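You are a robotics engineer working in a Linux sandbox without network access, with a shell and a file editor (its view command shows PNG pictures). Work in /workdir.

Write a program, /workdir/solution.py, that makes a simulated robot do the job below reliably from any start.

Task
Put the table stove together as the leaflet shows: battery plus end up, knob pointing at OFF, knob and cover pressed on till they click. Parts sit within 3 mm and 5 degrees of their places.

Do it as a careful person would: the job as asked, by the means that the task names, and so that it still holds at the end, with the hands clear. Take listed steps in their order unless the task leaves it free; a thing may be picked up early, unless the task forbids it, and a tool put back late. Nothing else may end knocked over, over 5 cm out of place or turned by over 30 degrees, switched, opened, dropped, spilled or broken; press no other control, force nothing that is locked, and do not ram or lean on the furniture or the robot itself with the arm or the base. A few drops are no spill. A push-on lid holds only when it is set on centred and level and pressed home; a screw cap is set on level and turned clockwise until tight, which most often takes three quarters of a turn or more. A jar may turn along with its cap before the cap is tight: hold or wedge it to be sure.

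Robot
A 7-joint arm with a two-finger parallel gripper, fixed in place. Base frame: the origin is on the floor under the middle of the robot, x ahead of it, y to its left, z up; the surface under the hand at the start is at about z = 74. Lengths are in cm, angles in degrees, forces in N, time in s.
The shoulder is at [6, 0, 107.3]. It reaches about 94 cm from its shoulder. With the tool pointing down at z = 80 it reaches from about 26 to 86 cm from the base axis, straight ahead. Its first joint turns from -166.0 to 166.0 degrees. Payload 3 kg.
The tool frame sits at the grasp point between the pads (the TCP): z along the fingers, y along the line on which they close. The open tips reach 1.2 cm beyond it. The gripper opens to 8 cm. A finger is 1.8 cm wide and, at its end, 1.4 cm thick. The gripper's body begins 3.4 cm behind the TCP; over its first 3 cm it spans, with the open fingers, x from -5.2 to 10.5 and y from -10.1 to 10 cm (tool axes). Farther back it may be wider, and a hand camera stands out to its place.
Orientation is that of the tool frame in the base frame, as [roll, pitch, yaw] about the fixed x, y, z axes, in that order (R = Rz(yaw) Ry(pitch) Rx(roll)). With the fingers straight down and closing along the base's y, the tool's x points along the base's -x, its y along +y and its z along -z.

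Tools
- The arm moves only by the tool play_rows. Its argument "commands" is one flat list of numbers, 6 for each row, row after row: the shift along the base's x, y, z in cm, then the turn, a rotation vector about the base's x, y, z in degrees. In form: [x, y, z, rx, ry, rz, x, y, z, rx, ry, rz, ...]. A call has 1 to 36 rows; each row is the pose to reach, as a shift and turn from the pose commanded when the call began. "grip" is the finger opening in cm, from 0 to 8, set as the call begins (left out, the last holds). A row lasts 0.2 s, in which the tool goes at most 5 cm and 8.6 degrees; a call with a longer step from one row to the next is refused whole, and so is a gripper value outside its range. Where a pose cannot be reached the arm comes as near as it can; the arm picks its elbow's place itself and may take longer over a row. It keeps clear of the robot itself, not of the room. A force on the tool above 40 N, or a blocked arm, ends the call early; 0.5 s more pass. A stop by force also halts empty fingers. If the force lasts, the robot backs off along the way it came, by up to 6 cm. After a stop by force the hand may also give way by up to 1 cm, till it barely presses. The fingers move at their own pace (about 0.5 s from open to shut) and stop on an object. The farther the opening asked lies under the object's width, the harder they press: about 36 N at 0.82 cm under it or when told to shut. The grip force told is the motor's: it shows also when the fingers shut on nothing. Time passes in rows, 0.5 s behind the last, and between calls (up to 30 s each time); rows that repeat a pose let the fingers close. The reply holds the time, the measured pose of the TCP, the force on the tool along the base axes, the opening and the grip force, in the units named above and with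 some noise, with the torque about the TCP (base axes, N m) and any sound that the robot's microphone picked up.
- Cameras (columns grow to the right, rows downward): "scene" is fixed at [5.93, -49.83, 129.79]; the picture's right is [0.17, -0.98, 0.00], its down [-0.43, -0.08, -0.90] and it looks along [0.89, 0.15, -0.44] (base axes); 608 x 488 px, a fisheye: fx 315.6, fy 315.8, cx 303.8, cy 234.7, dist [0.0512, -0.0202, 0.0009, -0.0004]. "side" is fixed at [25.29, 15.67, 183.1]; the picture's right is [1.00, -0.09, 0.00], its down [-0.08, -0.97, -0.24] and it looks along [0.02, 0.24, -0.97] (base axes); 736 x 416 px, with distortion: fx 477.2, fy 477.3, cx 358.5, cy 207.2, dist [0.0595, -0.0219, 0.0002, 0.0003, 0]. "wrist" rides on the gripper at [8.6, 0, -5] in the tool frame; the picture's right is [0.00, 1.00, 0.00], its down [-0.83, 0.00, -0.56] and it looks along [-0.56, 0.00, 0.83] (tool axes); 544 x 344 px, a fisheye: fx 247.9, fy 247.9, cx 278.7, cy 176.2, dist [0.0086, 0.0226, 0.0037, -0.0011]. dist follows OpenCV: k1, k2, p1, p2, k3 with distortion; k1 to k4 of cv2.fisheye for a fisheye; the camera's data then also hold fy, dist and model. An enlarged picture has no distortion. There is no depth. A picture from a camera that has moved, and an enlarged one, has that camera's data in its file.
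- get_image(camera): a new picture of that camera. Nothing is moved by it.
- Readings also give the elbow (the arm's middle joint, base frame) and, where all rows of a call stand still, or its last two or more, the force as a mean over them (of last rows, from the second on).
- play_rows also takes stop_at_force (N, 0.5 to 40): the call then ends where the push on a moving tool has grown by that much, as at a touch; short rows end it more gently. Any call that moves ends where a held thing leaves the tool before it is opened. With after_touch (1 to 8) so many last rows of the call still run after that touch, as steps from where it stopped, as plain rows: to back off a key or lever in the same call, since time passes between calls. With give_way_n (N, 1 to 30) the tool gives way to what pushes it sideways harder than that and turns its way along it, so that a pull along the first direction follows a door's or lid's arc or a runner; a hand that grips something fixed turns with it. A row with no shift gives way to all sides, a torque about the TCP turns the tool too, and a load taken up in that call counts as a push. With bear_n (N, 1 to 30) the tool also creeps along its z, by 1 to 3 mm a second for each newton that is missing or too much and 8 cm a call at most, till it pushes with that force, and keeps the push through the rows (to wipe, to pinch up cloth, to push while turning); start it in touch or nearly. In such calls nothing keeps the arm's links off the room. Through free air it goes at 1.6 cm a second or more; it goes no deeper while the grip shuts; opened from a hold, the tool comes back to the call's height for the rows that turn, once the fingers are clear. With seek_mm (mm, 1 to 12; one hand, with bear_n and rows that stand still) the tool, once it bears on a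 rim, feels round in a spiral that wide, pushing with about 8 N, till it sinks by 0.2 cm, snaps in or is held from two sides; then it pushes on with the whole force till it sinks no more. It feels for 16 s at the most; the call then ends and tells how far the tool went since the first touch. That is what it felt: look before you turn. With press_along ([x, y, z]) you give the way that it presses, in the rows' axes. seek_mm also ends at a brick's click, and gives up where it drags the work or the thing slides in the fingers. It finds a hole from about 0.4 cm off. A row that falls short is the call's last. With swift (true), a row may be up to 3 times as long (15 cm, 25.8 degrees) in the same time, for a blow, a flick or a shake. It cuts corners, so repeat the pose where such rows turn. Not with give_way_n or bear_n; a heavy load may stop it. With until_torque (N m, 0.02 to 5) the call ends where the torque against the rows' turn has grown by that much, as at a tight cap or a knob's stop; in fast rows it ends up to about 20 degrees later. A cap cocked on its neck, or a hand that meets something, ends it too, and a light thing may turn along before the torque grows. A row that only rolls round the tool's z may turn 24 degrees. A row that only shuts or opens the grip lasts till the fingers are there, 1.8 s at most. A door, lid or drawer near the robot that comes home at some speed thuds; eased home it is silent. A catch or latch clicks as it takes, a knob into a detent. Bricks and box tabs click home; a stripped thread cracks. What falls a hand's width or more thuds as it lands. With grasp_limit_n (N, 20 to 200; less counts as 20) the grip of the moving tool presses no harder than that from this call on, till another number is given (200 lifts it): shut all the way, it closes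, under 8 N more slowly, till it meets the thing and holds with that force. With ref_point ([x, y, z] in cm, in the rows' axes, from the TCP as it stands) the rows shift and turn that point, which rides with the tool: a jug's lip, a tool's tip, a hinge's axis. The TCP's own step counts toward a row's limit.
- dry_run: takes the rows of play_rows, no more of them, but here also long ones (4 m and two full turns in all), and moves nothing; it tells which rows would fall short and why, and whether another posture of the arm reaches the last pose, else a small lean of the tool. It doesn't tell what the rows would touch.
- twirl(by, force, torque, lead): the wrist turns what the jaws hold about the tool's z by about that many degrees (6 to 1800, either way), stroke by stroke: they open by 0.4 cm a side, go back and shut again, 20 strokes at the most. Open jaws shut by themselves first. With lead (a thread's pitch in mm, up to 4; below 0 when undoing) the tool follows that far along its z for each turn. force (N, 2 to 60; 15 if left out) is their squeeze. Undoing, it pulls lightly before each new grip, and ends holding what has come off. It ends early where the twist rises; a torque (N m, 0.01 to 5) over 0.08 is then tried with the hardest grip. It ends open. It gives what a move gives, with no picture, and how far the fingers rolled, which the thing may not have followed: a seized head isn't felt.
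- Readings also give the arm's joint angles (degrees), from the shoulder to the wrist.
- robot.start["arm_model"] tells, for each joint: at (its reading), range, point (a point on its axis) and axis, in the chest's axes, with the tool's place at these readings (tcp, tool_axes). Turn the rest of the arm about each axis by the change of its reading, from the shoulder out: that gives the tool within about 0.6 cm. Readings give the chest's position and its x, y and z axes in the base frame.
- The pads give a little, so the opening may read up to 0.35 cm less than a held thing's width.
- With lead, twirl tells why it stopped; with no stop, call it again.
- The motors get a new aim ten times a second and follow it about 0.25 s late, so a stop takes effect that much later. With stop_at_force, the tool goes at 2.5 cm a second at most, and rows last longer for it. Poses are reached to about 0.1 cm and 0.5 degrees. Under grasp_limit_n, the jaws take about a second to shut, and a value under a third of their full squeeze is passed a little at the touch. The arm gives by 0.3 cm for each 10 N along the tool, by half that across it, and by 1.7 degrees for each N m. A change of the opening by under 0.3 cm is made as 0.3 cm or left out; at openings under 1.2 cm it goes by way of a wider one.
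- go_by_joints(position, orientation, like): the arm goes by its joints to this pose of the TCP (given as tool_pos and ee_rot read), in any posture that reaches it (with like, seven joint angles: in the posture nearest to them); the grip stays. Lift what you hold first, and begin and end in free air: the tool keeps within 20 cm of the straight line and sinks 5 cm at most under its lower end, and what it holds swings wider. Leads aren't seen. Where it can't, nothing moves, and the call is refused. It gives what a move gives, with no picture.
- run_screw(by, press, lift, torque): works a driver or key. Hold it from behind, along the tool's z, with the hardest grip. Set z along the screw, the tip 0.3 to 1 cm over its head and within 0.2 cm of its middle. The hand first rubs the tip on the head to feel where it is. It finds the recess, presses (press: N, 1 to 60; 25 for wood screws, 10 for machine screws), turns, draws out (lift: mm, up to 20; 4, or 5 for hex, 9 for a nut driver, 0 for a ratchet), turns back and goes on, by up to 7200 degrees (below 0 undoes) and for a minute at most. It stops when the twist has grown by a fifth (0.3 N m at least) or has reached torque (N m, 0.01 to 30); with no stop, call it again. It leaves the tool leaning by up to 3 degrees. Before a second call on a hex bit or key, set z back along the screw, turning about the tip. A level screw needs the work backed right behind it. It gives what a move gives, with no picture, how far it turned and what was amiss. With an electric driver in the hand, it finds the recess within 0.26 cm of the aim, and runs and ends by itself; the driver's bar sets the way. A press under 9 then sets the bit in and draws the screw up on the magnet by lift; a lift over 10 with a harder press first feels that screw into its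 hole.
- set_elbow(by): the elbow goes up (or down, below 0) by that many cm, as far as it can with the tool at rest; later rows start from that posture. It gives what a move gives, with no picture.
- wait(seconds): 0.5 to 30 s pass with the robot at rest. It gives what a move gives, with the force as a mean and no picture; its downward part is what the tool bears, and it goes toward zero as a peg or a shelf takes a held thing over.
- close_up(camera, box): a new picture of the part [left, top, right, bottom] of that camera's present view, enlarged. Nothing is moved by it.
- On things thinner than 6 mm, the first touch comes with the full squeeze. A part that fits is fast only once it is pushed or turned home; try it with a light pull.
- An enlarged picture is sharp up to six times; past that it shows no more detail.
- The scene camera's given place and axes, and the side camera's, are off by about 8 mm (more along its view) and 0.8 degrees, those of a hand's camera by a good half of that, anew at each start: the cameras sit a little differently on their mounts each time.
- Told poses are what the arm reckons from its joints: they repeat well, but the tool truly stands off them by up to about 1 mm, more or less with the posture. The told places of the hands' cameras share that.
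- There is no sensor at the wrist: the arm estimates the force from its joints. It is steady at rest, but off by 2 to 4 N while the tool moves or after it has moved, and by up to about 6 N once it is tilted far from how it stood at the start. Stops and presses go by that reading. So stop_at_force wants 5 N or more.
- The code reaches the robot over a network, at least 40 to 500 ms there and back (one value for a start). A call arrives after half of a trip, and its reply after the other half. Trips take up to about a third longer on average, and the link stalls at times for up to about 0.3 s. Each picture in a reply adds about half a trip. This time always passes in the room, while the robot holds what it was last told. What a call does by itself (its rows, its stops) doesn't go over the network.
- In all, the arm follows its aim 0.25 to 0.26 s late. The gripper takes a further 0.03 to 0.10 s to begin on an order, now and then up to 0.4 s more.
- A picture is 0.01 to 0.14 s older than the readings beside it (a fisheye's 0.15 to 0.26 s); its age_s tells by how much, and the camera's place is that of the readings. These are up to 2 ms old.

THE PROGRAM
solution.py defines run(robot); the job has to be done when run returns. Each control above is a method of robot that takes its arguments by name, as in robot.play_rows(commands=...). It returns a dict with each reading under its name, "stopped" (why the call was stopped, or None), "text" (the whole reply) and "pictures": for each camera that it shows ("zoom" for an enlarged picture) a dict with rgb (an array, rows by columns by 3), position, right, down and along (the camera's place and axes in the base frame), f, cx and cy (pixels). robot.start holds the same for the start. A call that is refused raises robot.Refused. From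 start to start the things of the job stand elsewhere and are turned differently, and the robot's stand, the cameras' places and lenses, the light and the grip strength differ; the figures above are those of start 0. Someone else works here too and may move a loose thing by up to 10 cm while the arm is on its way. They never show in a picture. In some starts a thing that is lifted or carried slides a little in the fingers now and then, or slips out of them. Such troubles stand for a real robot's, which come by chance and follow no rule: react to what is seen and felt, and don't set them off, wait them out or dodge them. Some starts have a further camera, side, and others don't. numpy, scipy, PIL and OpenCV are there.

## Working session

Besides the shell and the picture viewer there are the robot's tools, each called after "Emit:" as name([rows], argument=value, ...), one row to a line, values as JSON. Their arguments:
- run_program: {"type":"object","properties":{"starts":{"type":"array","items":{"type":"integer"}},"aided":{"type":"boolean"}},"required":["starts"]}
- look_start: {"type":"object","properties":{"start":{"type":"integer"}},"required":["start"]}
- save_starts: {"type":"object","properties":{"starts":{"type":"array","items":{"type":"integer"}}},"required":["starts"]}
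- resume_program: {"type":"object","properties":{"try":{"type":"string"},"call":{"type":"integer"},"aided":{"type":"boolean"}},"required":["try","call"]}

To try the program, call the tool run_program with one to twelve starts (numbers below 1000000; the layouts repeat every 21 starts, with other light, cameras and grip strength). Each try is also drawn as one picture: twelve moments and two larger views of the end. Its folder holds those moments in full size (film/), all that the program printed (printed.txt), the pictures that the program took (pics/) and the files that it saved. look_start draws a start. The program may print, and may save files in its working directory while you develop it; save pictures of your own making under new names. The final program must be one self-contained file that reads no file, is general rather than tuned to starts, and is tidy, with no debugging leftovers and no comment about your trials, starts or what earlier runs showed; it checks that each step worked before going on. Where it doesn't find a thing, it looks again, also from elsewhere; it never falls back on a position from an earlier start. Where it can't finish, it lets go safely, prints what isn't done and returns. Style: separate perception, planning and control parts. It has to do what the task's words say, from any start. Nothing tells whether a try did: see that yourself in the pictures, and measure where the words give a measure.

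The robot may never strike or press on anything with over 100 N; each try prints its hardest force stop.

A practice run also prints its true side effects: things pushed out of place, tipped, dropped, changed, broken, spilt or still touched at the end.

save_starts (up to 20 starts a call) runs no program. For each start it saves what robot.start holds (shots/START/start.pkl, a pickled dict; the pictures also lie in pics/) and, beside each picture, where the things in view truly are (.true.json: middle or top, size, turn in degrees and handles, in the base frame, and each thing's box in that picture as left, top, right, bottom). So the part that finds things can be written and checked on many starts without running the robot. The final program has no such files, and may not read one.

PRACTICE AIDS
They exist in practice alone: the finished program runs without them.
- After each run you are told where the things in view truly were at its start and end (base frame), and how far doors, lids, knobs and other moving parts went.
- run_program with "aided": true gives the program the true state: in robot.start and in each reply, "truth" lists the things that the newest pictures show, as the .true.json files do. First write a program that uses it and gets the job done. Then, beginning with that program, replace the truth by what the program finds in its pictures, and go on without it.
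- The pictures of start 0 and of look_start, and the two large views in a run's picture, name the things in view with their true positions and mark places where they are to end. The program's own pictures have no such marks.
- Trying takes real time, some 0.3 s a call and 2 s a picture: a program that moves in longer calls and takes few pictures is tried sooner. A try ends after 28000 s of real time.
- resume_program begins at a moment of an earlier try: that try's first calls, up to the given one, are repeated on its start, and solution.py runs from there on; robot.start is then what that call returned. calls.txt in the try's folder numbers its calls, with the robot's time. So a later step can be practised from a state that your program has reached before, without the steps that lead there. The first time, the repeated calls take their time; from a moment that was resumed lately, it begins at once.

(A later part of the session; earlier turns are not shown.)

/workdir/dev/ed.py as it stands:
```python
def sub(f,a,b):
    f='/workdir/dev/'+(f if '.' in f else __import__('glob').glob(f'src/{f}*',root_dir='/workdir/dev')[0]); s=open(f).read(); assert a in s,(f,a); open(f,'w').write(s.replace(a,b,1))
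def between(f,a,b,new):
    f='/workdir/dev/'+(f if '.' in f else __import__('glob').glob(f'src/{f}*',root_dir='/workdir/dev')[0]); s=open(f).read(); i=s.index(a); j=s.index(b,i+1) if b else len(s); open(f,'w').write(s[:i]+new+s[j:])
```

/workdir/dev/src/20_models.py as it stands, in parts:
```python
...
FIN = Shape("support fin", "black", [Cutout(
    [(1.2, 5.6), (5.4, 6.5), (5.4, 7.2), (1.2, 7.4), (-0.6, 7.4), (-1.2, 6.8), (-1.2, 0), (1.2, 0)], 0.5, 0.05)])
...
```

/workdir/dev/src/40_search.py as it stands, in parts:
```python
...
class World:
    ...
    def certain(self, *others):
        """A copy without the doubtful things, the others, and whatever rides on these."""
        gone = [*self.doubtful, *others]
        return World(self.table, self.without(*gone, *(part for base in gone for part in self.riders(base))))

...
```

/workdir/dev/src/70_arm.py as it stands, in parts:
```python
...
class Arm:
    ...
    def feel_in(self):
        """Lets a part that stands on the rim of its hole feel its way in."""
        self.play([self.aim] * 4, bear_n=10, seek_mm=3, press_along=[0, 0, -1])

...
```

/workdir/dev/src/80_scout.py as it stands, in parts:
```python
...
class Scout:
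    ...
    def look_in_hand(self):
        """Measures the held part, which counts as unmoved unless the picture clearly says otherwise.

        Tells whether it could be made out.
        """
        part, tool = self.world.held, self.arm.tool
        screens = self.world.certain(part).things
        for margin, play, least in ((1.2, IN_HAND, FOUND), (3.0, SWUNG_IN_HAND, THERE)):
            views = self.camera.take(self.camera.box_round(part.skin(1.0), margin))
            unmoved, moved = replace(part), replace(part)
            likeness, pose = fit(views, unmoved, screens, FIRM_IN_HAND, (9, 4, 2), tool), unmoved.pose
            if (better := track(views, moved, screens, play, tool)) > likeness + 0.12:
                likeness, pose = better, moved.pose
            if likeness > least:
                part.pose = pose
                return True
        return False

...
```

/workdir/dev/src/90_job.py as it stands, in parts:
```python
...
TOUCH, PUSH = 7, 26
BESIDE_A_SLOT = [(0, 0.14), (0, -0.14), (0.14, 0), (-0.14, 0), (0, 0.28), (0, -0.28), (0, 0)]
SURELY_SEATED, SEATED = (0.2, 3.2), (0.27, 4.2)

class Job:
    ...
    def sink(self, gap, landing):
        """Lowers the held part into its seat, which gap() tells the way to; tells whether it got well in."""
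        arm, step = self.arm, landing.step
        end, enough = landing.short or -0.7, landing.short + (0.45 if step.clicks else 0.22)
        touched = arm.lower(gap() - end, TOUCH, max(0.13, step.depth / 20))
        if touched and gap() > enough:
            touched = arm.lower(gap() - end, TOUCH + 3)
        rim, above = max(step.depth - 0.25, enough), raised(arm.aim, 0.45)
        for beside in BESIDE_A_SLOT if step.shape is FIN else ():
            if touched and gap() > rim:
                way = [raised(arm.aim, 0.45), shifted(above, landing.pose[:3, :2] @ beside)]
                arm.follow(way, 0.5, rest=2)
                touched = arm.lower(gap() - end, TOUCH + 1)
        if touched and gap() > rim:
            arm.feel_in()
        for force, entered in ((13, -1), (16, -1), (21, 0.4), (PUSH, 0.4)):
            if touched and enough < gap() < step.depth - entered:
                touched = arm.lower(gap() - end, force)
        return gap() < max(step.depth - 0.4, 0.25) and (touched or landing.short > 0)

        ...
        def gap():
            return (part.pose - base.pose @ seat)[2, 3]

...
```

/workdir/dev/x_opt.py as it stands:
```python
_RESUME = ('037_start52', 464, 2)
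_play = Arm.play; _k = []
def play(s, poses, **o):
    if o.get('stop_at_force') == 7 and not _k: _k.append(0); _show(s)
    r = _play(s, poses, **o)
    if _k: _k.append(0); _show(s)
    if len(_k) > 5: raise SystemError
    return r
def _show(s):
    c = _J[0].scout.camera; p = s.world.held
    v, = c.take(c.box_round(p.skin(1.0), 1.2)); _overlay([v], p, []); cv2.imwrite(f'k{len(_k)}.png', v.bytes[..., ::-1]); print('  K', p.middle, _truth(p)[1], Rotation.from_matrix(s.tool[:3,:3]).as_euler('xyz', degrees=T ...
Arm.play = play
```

```bash
cd /workdir; cat dev/src/40_search.py; cat dev/ed.py; cat dev/build.sh dev/all.sh dev/sm.sh dev/tr.sh
```

```text
# ======================================================================================
# Perception, part 2: finding the table and the things on it
# ======================================================================================

# Ranges of hue, saturation and value, with the table top taken as white, and how much of a
# thing of that colour is sure to show it.
COLOURS = {
    "blue": ((200, 245), (0.3, 1), (0, 9), 0.5),
    "brass": ((37, 55), (0.45, 1), (0, 9), 0.5),
    "wood": ((27, 40), (0.33, 0.7), (0, 9), 0.6),
    "copper": ((12, 28), (0.25, 1), (0, 9), 0.25),
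    "red": ((0, 15), (0.2, 1), (0, 9), 0.2),
    "black": ((0, 360), (0, 0.25), (0, 0.52), 0.6),
    "grey": ((0, 360), (0, 0.15), (0.2, 0.9), 0.6),
    "white": ((0, 360), (0, 0.25), (0.5, 9), 0.6),
}
ON_A_SURFACE = (0.5, 0.5, 0.02, 0.05, 0.05, 4)
VIEW_PLAY = 0.06  # cm by which views from different postures of the arm disagree


class Table:
    """The table top; x of its frame leads from the robot to the wall behind it."""

    def __init__(self, pose, half):
        self.pose, self.half = pose, np.array(half)
        self.rim = Thing(Shape("table", "white", [block(*np.outer(half, (-1, 1)), (-3, 0))]), pose)

    def inset(self, points):
        """How far points lie inside the edges, seen from above."""
        return (self.half - abs(apply(inverse(self.pose), points)[..., :2])).min(-1)

    def places(self, step, margin=0.0):
        return apply(self.pose, lattice(*(span(half - margin, step) for half in self.half), [0]))


def find_table(views, centre):
    """Finds the four straight edges at which the light top ends, in the plane of the top."""
    step, steps = 0.5, span(125, 0.5)
    ground = lattice(steps, steps, [0])
    rise, count = np.zeros((len(ground), 2)), np.full(len(ground), 0.5)
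    for view in views:
        pixels = view.pixels(ground + (*centre[:2], TABLE))
        light = np.log(sample(view.rgb, pixels).mean(1) + 5).reshape(len(steps), -1)
        slope, seen = np.stack(np.gradient(light), -1).reshape(-1, 2), view.within(pixels, 8)
        rise[seen] += (slope / (norm(slope, axis=1, keepdims=True) + 0.03))[seen]
        count += seen
    ground, rise, offsets = ground[count > 1, :2], (rise / count[:, None])[count > 1], span(180, step)

    def sides(angle, least, most):
        way, width = heading_vector(angle)[:2], offsets - offsets[:, None]
        profile = np.bincount(np.rint((ground @ way - offsets[0]) / step).astype(int), rise @ way, len(offsets))
        profile = np.convolve(profile, (1, 2, 1), "same")
        gain = (profile[:, None] - profile) * (width > least) * (width < most)
        return gain.max(), offsets[list(np.unravel_index(gain.argmax(), gain.shape))]

    ahead = bearing(sum(view.pose[:3, 2] for view in views))
    angle = max(ahead + span(50, 0.5), key=lambda trial: sides(trial, 50, 90)[0])
    ends = np.array([sides(angle, 50, 90)[1], sides(angle + 90, 100, 180)[1]])
    pose = frame((*centre[:2], TABLE), Z * angle) @ frame((*ends.mean(1), 0))
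    return Table(pose, np.ptp(ends, axis=1) / 2)


def lies_over(base, points):
    corners, inner = base.shape.solids[0].corners, apply(inverse(base.pose), points)
    return ((inner > corners.min(0)) & (inner < corners.max(0)))[..., :2].all(-1)


class Relief:
    """The height of the tallest of some things within a margin of each place."""

    def __init__(self, things, margin):
        heights = np.full((400, 400), TABLE, np.float32)
        for thing in things:
            skin = thing.skin(0.6)
            np.maximum.at(heights, self.cells(skin), skin[:, 2])
        self.heights = cv2.dilate(heights, cv2.getStructuringElement(cv2.MORPH_ELLIPSE, (2 * margin + 1,) * 2))

    @staticmethod
    def cells(points):
        return tuple(np.clip(np.rint(points[:, :2]).astype(int) + 200, 0, 399).T)

    def at(self, points):
        return self.heights[self.cells(points)]


@dataclass
class World:
    """What is known of the room: the things, which of them have to be found anew, and which is held."""

    table: Table = None
    things: list = field(default_factory=list)
    doubtful: list = field(default_factory=list)
    held: Thing = None

    def get(self, shape):
        return next((thing for thing in self.things if thing.shape is shape), None)

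    def without(self, *things):
        return [thing for thing in self.things if thing not in things]

    def riders(self, base):
        """The parts that stand on or in the stove or the stand."""
        parts = [thing for thing in self.things if thing.shape in TIPS and thing is not self.held]
        return [part for part in parts if base.shape in (STAND, STOVE) and lies_over(base, part.pose[:3, 3])]

    def move(self, thing, pose):
        """Notes a new pose for a thing, and for the parts that ride on it."""
        change = pose @ inverse(thing.pose)
        for other in [*self.riders(thing), thing]:
            other.pose = change @ other.pose

    def doubt(self, thing):
        if thing not in self.doubtful:
            self.doubtful.append(thing)

    def lose(self):
        """Notes that the held part has fallen to somewhere below, and returns it."""
        part, self.held = self.held, None
        part.pose = raised(part.pose, self.supported([part.middle])[0, 2] - part.skin(1.0)[:, 2].min())
        self.doubt(part)
        return part

    def certain(self, *others):
        """A copy without the doubtful things, the others, and whatever rides on these."""
        gone = [*self.doubtful, *others]
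        return World(self.table, self.without(*gone, *(part for base in gone for part in self.riders(base))))

    def supported(self, places):
        """The places, lifted onto the stand's board or the stove's plate where these lie."""
        places = np.array(places, float)
        places[:, 2] = TABLE
        for thing in self.things:
            if thing.shape in (STAND, STOVE):
                places[lies_over(thing, places), 2] = TABLE + (BOARD if thing.shape is STAND else PLATE)
        return places

    def vacant(self, places):
        """Those of the places, on what lies there, where no known thing stands."""
        places = self.supported(places)
        for thing in self.things:
            if thing.shape is not FIN:
                places = places[~thing.hides(places + Z * 0.7, thing.middle + (0.1, 0.1, 500))]
        taken = KDTree(np.vstack([thing.skin(0.6) for thing in self.things]))
        return places[taken.query(places + Z, distance_upper_bound=1.0)[0] > 0.6]


def tinted(view, colour, world):
    """A mask of the pixels that have one of the COLOURS; in very dark ones a tinge counts for little."""
    if view.tints is None:
        ground = view.on_level(lattice(*(np.linspace(0, size, 24) for size in view.size)), TABLE)
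        ground = ground[world.table.inset(ground) > 0] if world.table else ground[:0]
        bare = ground[view.sees(ground, [view.hand, *world.things])]
        if len(bare) > 10:
            white = np.percentile(sample(view.rgb, view.pixels(bare)), 60, axis=0)
        else:
            white = np.percentile(view.rgb[::8, ::8], 85, axis=(0, 1))
        view.tints = cv2.cvtColor(view.rgb / np.float32(white + 1), cv2.COLOR_RGB2HSV)
        view.tints[..., 1] *= np.minimum(view.tints[..., 2] / 0.4, 1)
    low, high = np.array(COLOURS[colour][:3], float).T
    return cv2.inRange(view.tints, low, high).astype(np.float32) / 255


def sightings_of(views, thing, screens):
    near = [view for view in views
            if view.within(view.pixels(thing.middle), -thing.shape.reach * view.scale(thing.middle))]
    sightings = [Sighting(view, thing, [view.hand, *screens]) for view in near]
    return [sighting for sighting in sightings if len(sighting.points) > 12]


def likeness_of(sightings, pose):
    """How well an outline follows the pictures' edge directions, from about 0 (not at all) to 1."""
    outlines = [(sighting.view, *sighting.outline(pose)) for sighting in sightings]
    agreement = [sample(view.directions, pixels) * doubled(normals) for view, pixels, normals in outlines]
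    return np.vstack(agreement).sum(1).mean()


def fit(views, thing, screens, spread=ON_A_SURFACE, reaches=(8, 3, 2), axes=None, play=1e-4):
    """Moves the thing onto its edges in the views; spread says how free it is along and about axes.

    Each view may be off by about play. Returns the thing's likeness.
    """
    axes = frame(thing.pose[:3, 3]) if axes is None else axes
    rest = inverse(axes) @ thing.pose
    sightings = sightings_of(views, thing, screens)
    if not sightings:
        return 0.0

    def pose_of(numbers):
        return axes @ frame(numbers[:3], numbers[3:6]) @ rest

    def poses_of(numbers):
        pose, errors = pose_of(numbers), numbers[6:].reshape(-1, 2)
        return [shifted(pose, sighting.view.pose[:3, :2] @ error) for sighting, error in zip(sightings, errors)]

    thing.pose = pose_of(adjust(sightings, poses_of, [*spread, *[play] * 2 * len(sightings)], reaches))
    return likeness_of(sightings, thing.pose)


def best_pose(sightings, poses, step):
    """Of many poses, about step apart, the one at which the edges are most like the pictures'."""
    unlikeness = np.zeros(len(poses))
    for sighting in sightings:
        view, points, tangents = sighting.view, thinned(sighting.points, 150), thinned(sighting.tangents, 150)
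        directions = cv2.GaussianBlur(view.directions, (0, 0), 0.4 * step * view.scale(poses[0, :3, 3]))
        in_camera = np.float32(view.from_base @ poses).transpose(0, 2, 1)
        here, there = (view.flatten(np.float32(ends) @ in_camera[:, :3, :3] + in_camera[:, 3:, :3])
                       for ends in (points, points + 0.05 * tangents))
        unlikeness += (sample(directions, here) * doubled(unit(there - here))).sum((1, 2))
    return poses[unlikeness.argmin()]


def track(views, thing, screens, reach, axes=None):
    """Like fit, for a thing that may be off by as much as reach along and about the axes."""
    axes = frame(thing.pose[:3, 3]) if axes is None else axes
    sightings = sightings_of(views, thing, screens)
    if not sightings:
        return 0.0
    per_cm = np.repeat([1, np.degrees(1 / thing.shape.reach)], 3)
    step = next(step for step in np.geomspace(0.06, 3, 60) if np.prod(2 * (reach // (per_cm * step)) + 1) < 8000)
    moves = lattice(*(np.arange(-count, count + 1) for count in reach // (per_cm * step))) * per_cm * step
    poses = axes @ np.array([frame(move[:3], move[3:]) for move in moves]) @ inverse(axes) @ thing.pose
    scale, expected = sightings[0].view.scale(thing.middle), thing.pose
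    results = []
    for start, first_reach in ((expected, 0.1), (best_pose(sightings, poses, step), step)):
        thing.pose = start
        reaches = (int(first_reach * scale) + 3, 4, 2)
        results.append((fit(views, thing, screens, np.multiply(reach, 0.3), reaches, axes), thing.pose))
    likeness, thing.pose = results[int(results[1][0] > results[0][0] + 0.02)]
    if is_round(thing.shape):
        thing.pose = thing.pose @ frame(turn=-Z * turn_between(np.eye(4), inverse(expected) @ thing.pose))
    return likeness


def colour_share(views, thing, world):
    """The largest share of the thing's surface that one of the views shows in its colour."""
    skin, shares = thing.skin(round(thing.shape.reach / 8, 2)), [0.0]
    for view in views:
        seen = skin[view.sees(skin, [thing, view.hand, *world.without(thing)])]
        if len(seen) > 0.1 * len(skin):
            shares.append(sample(tinted(view, thing.shape.colour, world), view.pixels(seen)).mean())
    return max(shares)


def sweep(view, shape, rests, places, step, directions, mask):
    """Slides the shape's outline over the places; yields the best (likeness, pose) of each patch."""
    blur = 0.45 * step * view.scale(places.mean(0))
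    directions = cv2.GaussianBlur(directions, (0, 0), blur) * np.float32(np.hypot(1, blur / 1.8))
    patches = np.floor(places[:, :2] / (24 * step)) @ (1, 1000)
    for patch in np.unique(patches):
        some, best = places[patches == patch], (0.0, None)
        centre, in_camera = some.mean(0), apply(view.from_base, some).astype(np.float32)[:, None]

        def look_up(image, points, which=slice(None)):
            return sample(image, view.flatten(in_camera[which] + np.float32(points @ view.pose[:3, :3])))

        for rest in rests:
            eye = apply(inverse(rest), view.eye - centre)
            grain = 2.0 ** np.round(np.log2(norm(eye) / 8))
            points, tangents, face = shape.sketch(tuple(np.round(eye / grain) * grain + 0.01))
            tint = np.minimum(look_up(mask, apply(rest, face)).mean(1) / COLOURS[shape.colour][3], 1)
            likely = tint > 0.4
            if likely.any():
                points = apply(rest, points)
                wanted = doubled(view.normals(centre + points, tangents @ rest[:3, :3].T)).ravel() / len(points)
                likeness = look_up(directions, points, likely).reshape(likely.sum(), -1) @ wanted * tint[likely]
                if likeness.max() > best[0]:
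                    best = likeness.max(), shifted(rest, some[likely][likeness.argmax()])
        if best[0] > 0.1:
            yield best


def spun(shape, rest, step, middle=0.0, reach=180.0):
    """The resting pose turned about the vertical in steps that move its outline by about step."""
    return [frame(turn=Z * (middle + turn)) @ rest for turn in span(reach, np.degrees(step / shape.reach))]


def fresh_directions(view, world):
    """The view's edge directions, faded where the known things or the table's rim account for them."""
    known = tuple(world.things)
    if view.fresh[0] != known:
        expected = np.zeros_like(view.directions)
        for thing in [*known, *([world.table.rim] if world.table else [])]:
            if thing not in view.outlines:
                sightings = sightings_of([view], thing, world.without(thing))
                view.outlines[thing] = [sighting.outline(thing.pose) for sighting in sightings]
            radius = int(3.5 + 0.08 * min(view.scale(thing.middle), 60))
            for pixels, normals in view.outlines[thing]:
                for pixel, direction in zip(np.rint(pixels).astype(int).tolist(), doubled(normals).tolist()):
                    cv2.circle(expected, pixel, radius, direction, -1)
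        agreement = (expected * unit(view.directions)).sum(2, keepdims=True).clip(0, 1)
        view.fresh = known, view.directions * np.float32(1 - 0.8 * agreement)
    return view.fresh[1]


def propose(view, shape, rests, places, step, world):
    """Yields (likeness, pose) for the most promising of the resting poses at the places."""
    middles = places + Z * apply(rests[0], shape.middle)[2]
    pixels, mask = view.pixels(middles), tinted(view, shape.colour, world)
    likely = view.within(pixels)
    if likely.any():
        size = (int(2 * shape.reach * view.scale(middles[likely].mean(0))) + 1,) * 2
        directions = fresh_directions(view, world)
        signs = cv2.blur(np.dstack([mask, norm(directions, axis=2) > 0.4]), size)
        likely[likely] = sample(signs, pixels[likely]).min(1) > 0.015
        likely[likely] = view.sees(middles[likely], [t for t in world.things if t.shape in (LEAFLET, STOVE)])
    if likely.any():
        yield from sweep(view, shape, rests, places[likely], step, directions, mask)


def fresh_likeness(sighting, thing, world):
    """A thing's likeness to the edges that nothing known accounts for, in a view that may be slightly off."""
    pixels, normals = sighting.outline(thing.pose)
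    scale = sighting.view.scale(thing.middle)
    errors = lattice(*[np.arange(-7, 8) * max(0.5 * VIEW_PLAY, 1 / scale)] * 2)
    errors = errors[norm(errors, axis=1) < 4 * VIEW_PLAY]
    shown = sample(fresh_directions(sighting.view, world), pixels + errors[:, None] * scale)
    return ((shown * doubled(normals)).sum(2).mean(1) * (1 - (norm(errors, axis=1) / (8 * VIEW_PLAY)) ** 2)).max()


def credit(views, thing, world):
    """Its fresh likeness, less if one view speaks against the thing, if it is hidden, or if it lacks its colour."""
    sightings = sightings_of(views, thing, world.things)
    if not sightings:
        return 0.0
    likenesses = np.array([fresh_likeness(sighting, thing, world) for sighting in sightings])
    shares, tint = np.array([sighting.share for sighting in sightings]), colour_share(views, thing, world)
    likeness = 0.6 * np.average(likenesses, weights=shares) + 0.4 * likenesses[shares > 0.45 * shares.max()].min()
    return likeness * min(1.0, 1.8 * shares.max()) * min(1.0, tint / COLOURS[thing.shape.colour][3])


def footing(part, world):
    """How credible it is that a part rests so: most if its weight acts between the points where it touches."""
    skin, props = part.skin(0.3), [thing.skin(0.6) for thing in world.things if thing.shape is not LEAFLET]
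    gaps = KDTree(np.vstack(props)).query(skin, distance_upper_bound=1)[0]
    touches = skin[(gaps < 0.55) | (skin[:, 2] < TABLE + 0.35)] - apply(part.pose, WEIGHTS[part.shape])
    if not len(touches):
        return 0.6 if skin[:, 2].min() < TABLE + 1 or gaps.min() < 1 else 0.3
    return 0.93 if (touches @ circle(1, 0, 0.4)[1].T).max(0).min() > -0.4 else 0.75


def best_first(entries):
    return sorted(entries, key=lambda entry: -entry[0])


def hunt(views, shape, rests, places, step, world, tries=12):
    """Looks for a shape that rests at one of the places. Returns (credit, thing), best first."""
    tried, found = [], []
    for _, pose in best_first(entry for view in views for entry in propose(view, shape, rests, places, step, world)):
        if len(tried) < tries and not any(abs(pose - other).max() < 1.5 * step for other in tried):
            tried.append(pose)
            thing, first = Thing(shape, pose), int(step * max(12, min(v.scale(pose[:3, 3]) for v in views))) + 2
            fit(views, thing, world.things, (step, step) + ON_A_SURFACE[2:], (first, 3, 2), play=VIEW_PLAY / 2)
            found.append((credit(views, thing, world), thing))
    return best_first(found)


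def settle(views, shape, pose, world):
    """Fits a part freely to views from several sides. Returns (credit, thing)."""
    thing = Thing(shape, pose)
    for reach in (0.5, 0.2):
        first = int(reach * min(view.scale(thing.middle) for view in views)) + 2
        spread, reaches = np.repeat([reach, 20 * reach], 3), (first, first // 2 + 1, 2)
        fit(views, thing, world.things, spread, reaches, frame(thing.middle), VIEW_PLAY / 2)
    sunk = TABLE - thing.skin(0.45)[:, 2].min()
    thing.pose = raised(thing.pose, max(sunk, 0))
    return credit(views, thing, world) * (sunk < 0.4) * footing(thing, world), thing


def attitudes(shape, count=120):
    """Groups of poses, centred on the origin, that together point a shape in every direction."""
    leans = np.degrees(np.arccos(np.linspace(1, -1, count)))
    tips = [frame(turn=heading_vector(137.5 * i) * lean) @ frame(-shape.middle) for i, lean in enumerate(leans)]
    spins = [0] if is_round(shape) else range(0, 360, 12)
    return [[frame(turn=Z * spin) @ tip for tip in tips[first:first + 12] for spin in spins]
            for first in range(0, count, 12)]


def hunt_leaning(views, shape, places, world):
    """Like hunt, for a part that may lie at any angle and on other things."""
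    step, found = shape.reach / 11, []
    places = places[np.unique(np.floor(places[:, :2] / step), axis=0, return_index=True)[1]]
    places = world.supported(places) + Z * (1 + shape.reach / 4)
    proposals = [(*entry, view) for view in views for rests in attitudes(shape)
                 for entry in propose(view, shape, rests, places, step, world)]
    for _, pose, view in best_first(proposals)[:20]:
        thing = Thing(shape, pose)
        ray = unit(thing.middle - view.eye)
        other = min(views, key=lambda other: unit(thing.middle - other.eye) @ ray)
        sighting = Sighting(other, thing, [])
        if len(sighting.points):
            pose = best_pose([sighting], np.array([shifted(pose, ray * way) for way in span(6, step / 2)]), step)
        found.append(settle(views, shape, pose, world))
    return found


def plus_end_checked(views, battery, world):
    """The battery's pose, reversed if the red of its jacket reaches the end taken for plus."""
    def redness(height):
        points = apply(battery.pose, circle(1.66, height, 0.2)[0])
        return np.concatenate([[0.0]] + [
            sample(tinted(view, "red", world), view.pixels(points[view.sees(points, [battery, *world.things])]))
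            for view in views]).mean()

    return battery.pose @ frame(Z * 6.0, X * 180) if redness(5.2) > redness(0.8) + 0.1 else battery.pose


def propped(thing):
    """The poses that a lying thing takes if one of its sides rests on something."""
    bottom = thing.skin(0.45)[:, 2].min()
    for axis in circle(1, 0, 0.78)[1]:
        pose = frame(thing.middle, axis * 17) @ shifted(thing.pose, -thing.middle)
        yield raised(pose, bottom - apply(pose, thing.shape.hull)[:, 2].min())


def pierces(part, world):
    """Whether a part would reach into another thing; of one that may stand in a hole only the core counts."""
    points = part.skin(0.45) + Z * 0.3
    if lean_of(part.pose) < 25:
        points = part.middle[None][part.contains(part.middle[None])]
    return any(thing.contains(points).sum() > 0.04 * len(points) for thing in world.things)


def find_part(views, shape, places, guesses, world):
    """Looks for a part that may have fallen, near the guessed poses or at one of the places."""
    def ranked(entries):
        return best_first((worth * (0.6 if pierces(thing, world) else 1), thing) for worth, thing in entries)

    step, flat = 0.25, []
    for tip in TIPS[shape]:
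        rest = resting(shape, tip)
        rests = [rest] if is_round(shape) and norm(tip) % 180 == 0 else spun(shape, rest, 1.5 * step)
        flat = best_first(flat + hunt(views, shape, rests, world.supported(places), step, world, 5))
    guesses = [*guesses, *(thing.pose for _, thing in flat[:3]), *(propped(flat[0][1]) if flat else ())]
    found = ranked(flat + [settle(views, shape, pose, world) for pose in guesses])
    if not found or found[0][0] < (0.75 if shape is FIN else 0.58):
        found = best_first(found + ranked(hunt_leaning(views, shape, places, world)))
    for _, thing in found[:3] if shape is BATTERY else ():
        thing.pose = plus_end_checked(views, thing, world)
    return found


def sub(f,a,b):
    f='/workdir/dev/'+(f if '.' in f else __import__('glob').glob(f'src/{f}*',root_dir='/workdir/dev')[0]); s=open(f).read(); assert a in s,(f,a); open(f,'w').write(s.replace(a,b,1))
def between(f,a,b,new):
    f='/workdir/dev/'+(f if '.' in f else __import__('glob').glob(f'src/{f}*',root_dir='/workdir/dev')[0]); s=open(f).read(); i=s.index(a); j=s.index(b,i+1) if b else len(s); open(f,'w').write(s[:i]+new+s[j:])
#!/bin/bash
# usage: build.sh [extra files]; concatenates the sources
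cd /workdir; cat dev/src/*.py "$@" > solution.py; python -c "import ast;ast.parse(open('solution.py').read())" && wc -l solution.py
#!/bin/bash
cd /workdir/dev; export OMP_NUM_THREADS=1 OPENBLAS_NUM_THREADS=1; rm -f /workdir/tmp/fp/*
python $1 $(seq 0 2 20) > /tmp/o1 2>&1 & python $1 $(seq 1 2 20) > /tmp/o2 2>&1; wait; sort -n /tmp/o1 /tmp/o2
#!/usr/bin/env python
import sys,glob,re,ast
for d in sorted(glob.glob(f'/workdir/runs/{sys.argv[1]}*/trace.txt')):
    o='== '+d.split('/')[-2]+':'; n=0; last=None; hot=False
    for l in open(d):
        s=None
        if l.startswith(' >'): n=l.split()[1]; s=f'{n} JOINTS' if "'like'" in l else None
        elif l.startswith('  DROP'): s='\n DROP'; hot=True
        elif l.startswith('Trying'):
            t=l[14:76].strip('.\n'); hot=True
            for a,b in (('the |support |centre |burner |flame ',''),('did not get through','stuck'),('is not where it was','gone'),('slipped out of fingers','SLIP'),('did not find its seat','no seat'),('there is ',''),('has shifted in fingers','shifted'),(r'stopped in row \d+: ','')): t=re.sub(a,b,t)
            s='*' if t==last else f'{n} {t}'; last=t
        elif l.startswith('  F'):
            m=re.search(r'F (\d+) .*?\d+s ([-\d.]+) \[([^\]]*)\] (\d+);',l); last=None
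            if m:
                s=f'F{m[1]} {m[2]} {m[4]}°'
                if '{' in l:
                    t=ast.literal_eval(l[l.index('{'):]); e=sum((a-float(b))**2 for a,b in zip(t['centre'],m[3].split()))**.5
                    if e>.4 or abs(t['tilt']-int(m[4]))>7: s+=f' !({e:.1f},{t["tilt"]}°)'
            else: s='F-'
        elif l.startswith('  G'):
            m=re.search(r'(\w+) cost ([\d.]+) w ([\d.]+).*pitch (-?\d+)',l)
            if hot: s=f'G{n} {m[1]} w{m[3]} p{m[4]}'
        elif 'look_on_seat' in l: hot=False
        elif l.startswith(('VERD','Not fin')): s='\n '+l.strip()[:150]
        if s: o+=' '+s+';'
    print(o if len(o)<1500 else o[:1100]+" ... "+o[-350:])
#!/bin/bash
# tr.sh run from to
awk -v a=$2 -v b=$3 '{if($1==">"||$1=="L"||$1=="F")n=$2} n>=a&&n<=b' /workdir/runs/$1/trace.txt | sed "s/'stop_at_force'/sf/; s/'stopped': //; s/support //; s/  */ /g; s/\[ /[/g; s/ \]/]/g" | cut -c1-${4:-170}
```

```bash
cd /workdir/dev; : > x_opt.py; cat data.py; for f in t16.py t17.py; do echo "--- $f"; cat $f; done; ls /workdir/runs | tail -30 | tr '\n' ' '
```

```text
from util import *
import os,time
for f in sorted(glob.glob('/workdir/dev/src/*.py')): exec(compile(open(f).read(),f,'exec'))
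M0=frame((8.6,0,-5)); M0[:3,:3]=Rotation.from_matrix([[0,-.8268,-.5625],[1,0,0],[0,-.5625,.8268]]).as_matrix()
RUNS=['010_start0']+[f'011_start{s}' for s in range(22,32)]+[f'012_start{s}' for s in range(32,42)]
def toolof(e):
    T=np.eye(4); T[:3,:3]=Rotation.from_euler('xyz',e['ee_rot'],degrees=True).as_matrix(); T[:3,3]=e['tool_pos']; return T
def viewof(e,M=M0): return View(pic(e),toolof(e),e['gripper_width'],M)
class Data:
    def __init__(s,i):
        s.run=RUNS[i]; s.L=[e for e in load(s.run) if 'pic' in e]; s.T=pickle.load(open(f'/workdir/runs/{s.run}/truth.pkl','rb')); s.t={t['name']:t for t in s.T}
        s.start=pickle.load(open(f'/workdir/runs/{s.run}/start.pkl','rb'))
        f=f'/workdir/tmp/mount{i}.npy'; s.M=np.load(f) if os.path.exists(f) else M0
    def views(s,*tags,M=None): return [viewof(e,s.M if M is None else M) for e in s.L if e['tag'] in tags]
    def pose(s,name):
        t=s.t[name]; p=frame((*t['centre'][:2],t['foot_top_z'][0]),Z*t['yaw'])
        if name=='table stove': p=p@frame((-3.5,-1.3,5))
        if name=='parts stand': p=p@frame(turn=-90*Z)
        if name=='stove knob': p=p@frame(turn=90*Z)
        return p
def overlay(s,pose,scale=1,gamma=.65,im=None):
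    if im is None:
        im=(255*(s.view.bytes[...,::-1]/255)**gamma).astype(np.uint8); im=cv2.resize(im,None,fx=scale,fy=scale,interpolation=cv2.INTER_CUBIC)
    if not len(s.points): return im
    s.match(pose,3); ok=s.agrees(pose)
    for u,o in zip(s.outline(pose)[0],ok): cv2.circle(im,tuple(np.round(((u+.5)*scale-.5)*8).astype(int).tolist()),6,(0,255,0) if o else (0,0,255),-1,cv2.LINE_AA,3)
    return im
KINDS={'igniter':IGNITER,'flame probe':PROBE,'burner head':HEAD,'drip pan':PAN,'flame ring':RING,'centre cap':CAP,'battery':BATTERY,'battery cover':COVER,'stove knob':KNOB,'parts stand':STAND,'table stove':STOVE,'leaflet':LEAFLET}
SHAPES={s.name:s for s in list(KINDS.values())+[FIN]}
def looks(run):
    L=[]
    with open(sorted(glob.glob(f'/workdir/runs/{run}*/looks.pkl'),key=len)[0],'rb') as f:
        while True:
            try: L.append(pickle.load(f))
            except EOFError: break
    return L
def lviews(l,M=None): return [View(dict(rgb=cv2.imdecode(v['png'],1),f=v['f'],cx=v['cx'],cy=v['cy']),v['tool'],v['opening'],v['mount'] if M is None else M) for v in l['views']]
def lscreens(l): return [Thing(SHAPES[n],p) for n,p in l['screens']]
def state(run,n):
    with open(sorted(glob.glob(f'/workdir/runs/{run}*/states.pkl'),key=len)[0],'rb') as f:
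        while (s:=pickle.load(f))['n']<n: pass
    W=World(Table(*s['table']),[Thing(SHAPES[a],p) for a,p in s['things']]); W.doubtful=[W.things[i] for i in s['doubtful']]; W.held=s['held'] and W.things[s['held']]
    return W,Planner(Kinematics(pickle.load(open('/workdir/runs/010_start0/start.pkl','rb'))),W),s
def fallen(run,n):
    l=[l for l in looks(run) if l['fn']=='find_part' and l['n']<=n][-1]; W,P,s=state(run,l['n']-1)
    if not W.doubtful: W,P,s=state(run,l['n']-7)
    part=next(t for t in W.doubtful if t.shape.name==l['name']); part.pose=l['found'][0][1]; W.doubtful=[]
    return W,P,part,next(st for i,st in enumerate(STEPS) if i not in s['fitted'])
def survey_views(run):
    import json
    d=f'/workdir/runs/{run}/pics'; F=sorted(glob.glob(d+'/*_zoom.json'))[:19]; L=looks(run); l=L[0]
    def P(f): return dict(json.load(open(f)),rgb=cv2.imread(f[:-4]+'png')[...,::-1])
    M=l['views'][0]['mount']; V=[]
    for f in F[1:]:
        p=P(f); V.append(View(p,told_mount(p,np.eye(4))@inverse(M),7.99,M))
    return V[::3],[v for i,v in enumerate(V) if i%3],L[1]
--- t16.py
from data import *
np.set_printoptions(precision=3,suppress=True,linewidth=200)
A={};K=[]
for d in sorted(glob.glob('/workdir/runs/03[457]_start*')):
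    run=os.path.basename(d)
    if not os.path.exists(d+'/looks.pkl'): continue
    sn=-99
    for l in looks(run):
        if l.get('who')=='fit_base' and l['name']=='stove' and l['truth']: se=apply(l['after'],(3.5,1.3,-1.5))-l['truth']['centre']; sn=l['n']
        if l.get('who')=='look_in_hand' and l['fn']=='fit' and l['n']-sn<7 and l['r']>.45 and l['truth'] and 'fin' not in l['name']:
            e=Thing(SHAPES[l['name']],l['after']).middle-l['truth']['centre']-se; T=l['views'][0]['tool']; x=unit(T[:3,0]*(1,1,0)); A.setdefault(l['name'],[]).append([e@x,e@T[:3,1],e[2],l['truth']['tilt'],l['r']]); K.append(dict(l,run=run,se=se))
for k,o in A.items(): o=np.array(o); print(k,len(o),o.mean(0),o.std(0))
pickle.dump(K,open('/workdir/tmp/parts.pkl','wb'))
--- t17.py
from data import *
np.set_printoptions(precision=2,suppress=True,linewidth=200)
A=pickle.load(open('/workdir/tmp/fins.pkl','rb')); O=[]; k=int(sys.argv[1])
for l in A[k::2]:
    if l['se'] is None: continue
    V=lviews(l); S=lscreens(l); T=V[0].tool; x=unit(T[:3,0]*(1,1,0)); o=[]
    a=Thing(FIN,l['before']); ra=fit(V,a,S,FIRM_IN_HAND,(9,4,2),T); b=Thing(FIN,l['before']); rb=track(V,b,S,IN_HAND,T)
    for t,r in ((a,ra),(b,rb)):
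        e=t.middle-l['truth']['centre']-l['se']; o+=[r,e@x,lean_of(t.pose)-l['truth']['tilt']]
    O.append(o)
    if abs(o[4])>.12 or abs(o[5])>1 or rb-ra>.1: print(l['run'],l['n'],np.array(o))
O=np.array(O); print(np.median(O,0),O.std(0))
030_start15 031_start12 031_start13 031_start2 031_start20 032_start16 033_start20 034_start42 034_start45 034_start47 034_start60 034_start61 034_start62 035_start43 035_start44 035_start46 035_start48 035_start49 035_start50 035_start51 036_start51 037_start52 037_start53 037_start54 037_start55 037_start56 037_start57 037_start59 038_start52 039_start52 
```

```bash
cd /workdir/dev; export OMP_NUM_THREADS=1 OPENBLAS_NUM_THREADS=1; sed -i 's/or rb-ra>.1:/or rb-ra>.035:/' t17.py; python t17.py 0 > /tmp/a1 2>&1 & python t17.py 1 > /tmp/a2 2>&1; wait; cat /tmp/a1 /tmp/a2 | sort | head -70
```

```text
034_start60 272 [ 0.78 -0.07  0.51  0.82  0.03  0.05]
034_start60 351 [ 0.79 -0.11 -0.72  0.84  0.03 -0.42]
034_start61 480 [ 0.65  0.1   0.26  0.91 -0.01  0.26]
034_start61 547 [ 0.8  -0.12 -0.75  0.79  0.12  3.2 ]
035_start43 446 [ 0.16 -0.2  -1.88  0.91 -0.06 -0.01]
035_start46 414 [ 0.72 -0.14 -1.92  0.87 -0.05  0.43]
035_start49 278 [ 0.19 -0.03 -1.71  0.77 -0.02 -0.44]
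035_start50 426 [ 0.78 -0.21 -1.73  0.82 -0.02 -0.25]
035_start50 432 [ 0.77 -0.22 -1.93  0.84  0.    1.55]
035_start50 447 [ 0.83 -0.11 -1.86  0.91 -0.   -0.24]
035_start50 454 [ 0.81 -0.1  -1.85  0.81 -0.02 -1.09]
037_start52 314 [ 0.88 -0.03  0.22  0.92  0.07  0.45]
037_start52 354 [0.72 0.1  0.3  0.88 0.08 0.55]
037_start52 431 [ 0.84 -0.12 -1.76  0.88  0.07 -0.36]
037_start52 469 [ 0.03 -0.18 -4.85  0.8  -0.02 -0.64]
037_start52 475 [ 0.77 -0.13 -1.86  0.78  0.08  1.42]
037_start52 673 [ 0.05 -0.23 -1.89  0.88 -0.09  0.37]
037_start55 431 [0.58 0.02 0.85 0.54 0.01 1.34]
037_start55 553 [ 0.63  0.26 -8.65  0.67  0.3  -6.26]
037_start55 559 [ 0.64  0.23 -8.64  0.81  0.02 -1.64]
037_start55 562 [ 0.81 -0.11 -1.84  0.79  0.   -1.17]
037_start55 569 [ 0.83 -0.05 -1.75  0.79  0.04 -1.56]
037_start55 575 [ 0.76 -0.05 -1.83  0.7   0.15  0.02]
037_start55 693 [ 0.67  0.06 -5.71  0.78 -0.05 -1.77]
[ 0.81 -0.07  0.23  0.83 -0.    0.23] [0.14 0.07 1.18 0.06 0.06 0.89]
[ 0.83 -0.06  0.28  0.83 -0.    0.31] [0.11 0.07 1.37 0.06 0.04 0.51]
```

```bash
cd /workdir/dev; python - <<'E'
from ed import *
sub('90',"BESIDE_A_SLOT = [(0, 0.14), (0, -0.14), (0.14, 0), (-0.14, 0), (0, 0.28), (0, -0.28), (0, 0)]\n","")
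between('90',"        rim, above = max(","        for force, entered in","""        if touched and gap() > max(step.depth - 0.25, enough):
            if step.topples and not self.planner.shunned:
                return False
            arm.feel_in()
""")
sub('90','''        """Lowers the held part into its seat, which gap() tells the way to; tells whether it got well in."""''',
'''        """Lowers the held part into its seat, which gap() tells the way to; tells whether it got well in.

        A part that could topple off the rim feels its way in only after lining it up by sight has failed.
        """''')
sub('80',"        screens = self.world.certain(part).things\n        for margin, play","        screens, clearly = self.world.certain(part).things, 0.04 if part.shape is FIN else 0.12\n        for margin, play")
sub('80',"> likeness + 0.12:","> likeness + clearly:")
E
sed -n '/def sink/,/def insert/p' src/90_job.py; cat x_opt.py; (./all.sh t_plan.py | cut -c1-200 | tail -25)
```

```text
    def sink(self, gap, landing):
        """Lowers the held part into its seat, which gap() tells the way to; tells whether it got well in.

        A part that could topple off the rim feels its way in only after lining it up by sight has failed.
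        """
        arm, step = self.arm, landing.step
        end, enough = landing.short or -0.7, landing.short + (0.45 if step.clicks else 0.22)
        touched = arm.lower(gap() - end, TOUCH, max(0.13, step.depth / 20))
        if touched and gap() > enough:
            touched = arm.lower(gap() - end, TOUCH + 3)
        if touched and gap() > max(step.depth - 0.25, enough):
            if step.topples and not self.planner.shunned:
                return False
            arm.feel_in()
        for force, entered in ((13, -1), (16, -1), (21, 0.4), (PUSH, 0.4)):
            if touched and enough < gap() < step.depth - entered:
                touched = arm.lower(gap() - end, force)
        return gap() < max(step.depth - 0.4, 0.25) and (touched or landing.short > 0)

    def insert(self, part, landing):
    ^^^^^^^^^^^^^^
    g,part.pose,op=P.grasp(part,st); T=part.pose@g.approach; w1=P.route(at,raised(T,HOVER),op); L=P.landing(part,g,st); W.held=part; part.pose=raised(part.pose,1.8)
  File "/workdir/dev/t_plan.py", line 13, in <module>
 0 knob(c1.2 p-30/0 play0.9 s0  h84/85) 14s
Traceback (most recent call last):
TypeError: cannot unpack non-iterable NoneType object
 1 ring(c1.2 p-30/0 play0.9 s0  h84/88) 13s
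 2 14s
 3 cap(c0.4 p-10/0 play0.2 s0  h87/89) 15s
 4 12s
 5 probe(c4.8 p20/0 play0.9 s0  h87/88) 13s
 6 12s
 7 head(c1.6 p-40/0 play0.9 s0  h85/89) fin(c1.2 p-30/0 play0.7 s0  h90/90) fin(c1.6 p-40/0 play0.7 s0  h90/90) battery(c1.2 p-30/0 play0.9 s0.7  h89/88) 13s
 8 knob(c1.6 p-40/0 play0.9 s0  h84/84) 13s
 9 probe(c4.0 p-0/0 play0.9 s0  h88/88) 15s
10 14s
11 13s
12 cap(c1.2 p-30/0 play0.9 s0  h85/89) 12s
13 probe(c4.8 p-20/0 play0.5 s0  h88/88) 14s
14 12s
15 knob(c1.2 p-30/0 play0.9 s0  h84/84) 12s
17 13s
19 battery(c1.6 p-40/0 play0.9 s0.7  h88/88) 12s
```

```bash
cd /workdir; dev/build.sh dev/x_debug.py dev/x_opt.py
```

```text
2533 solution.py
```

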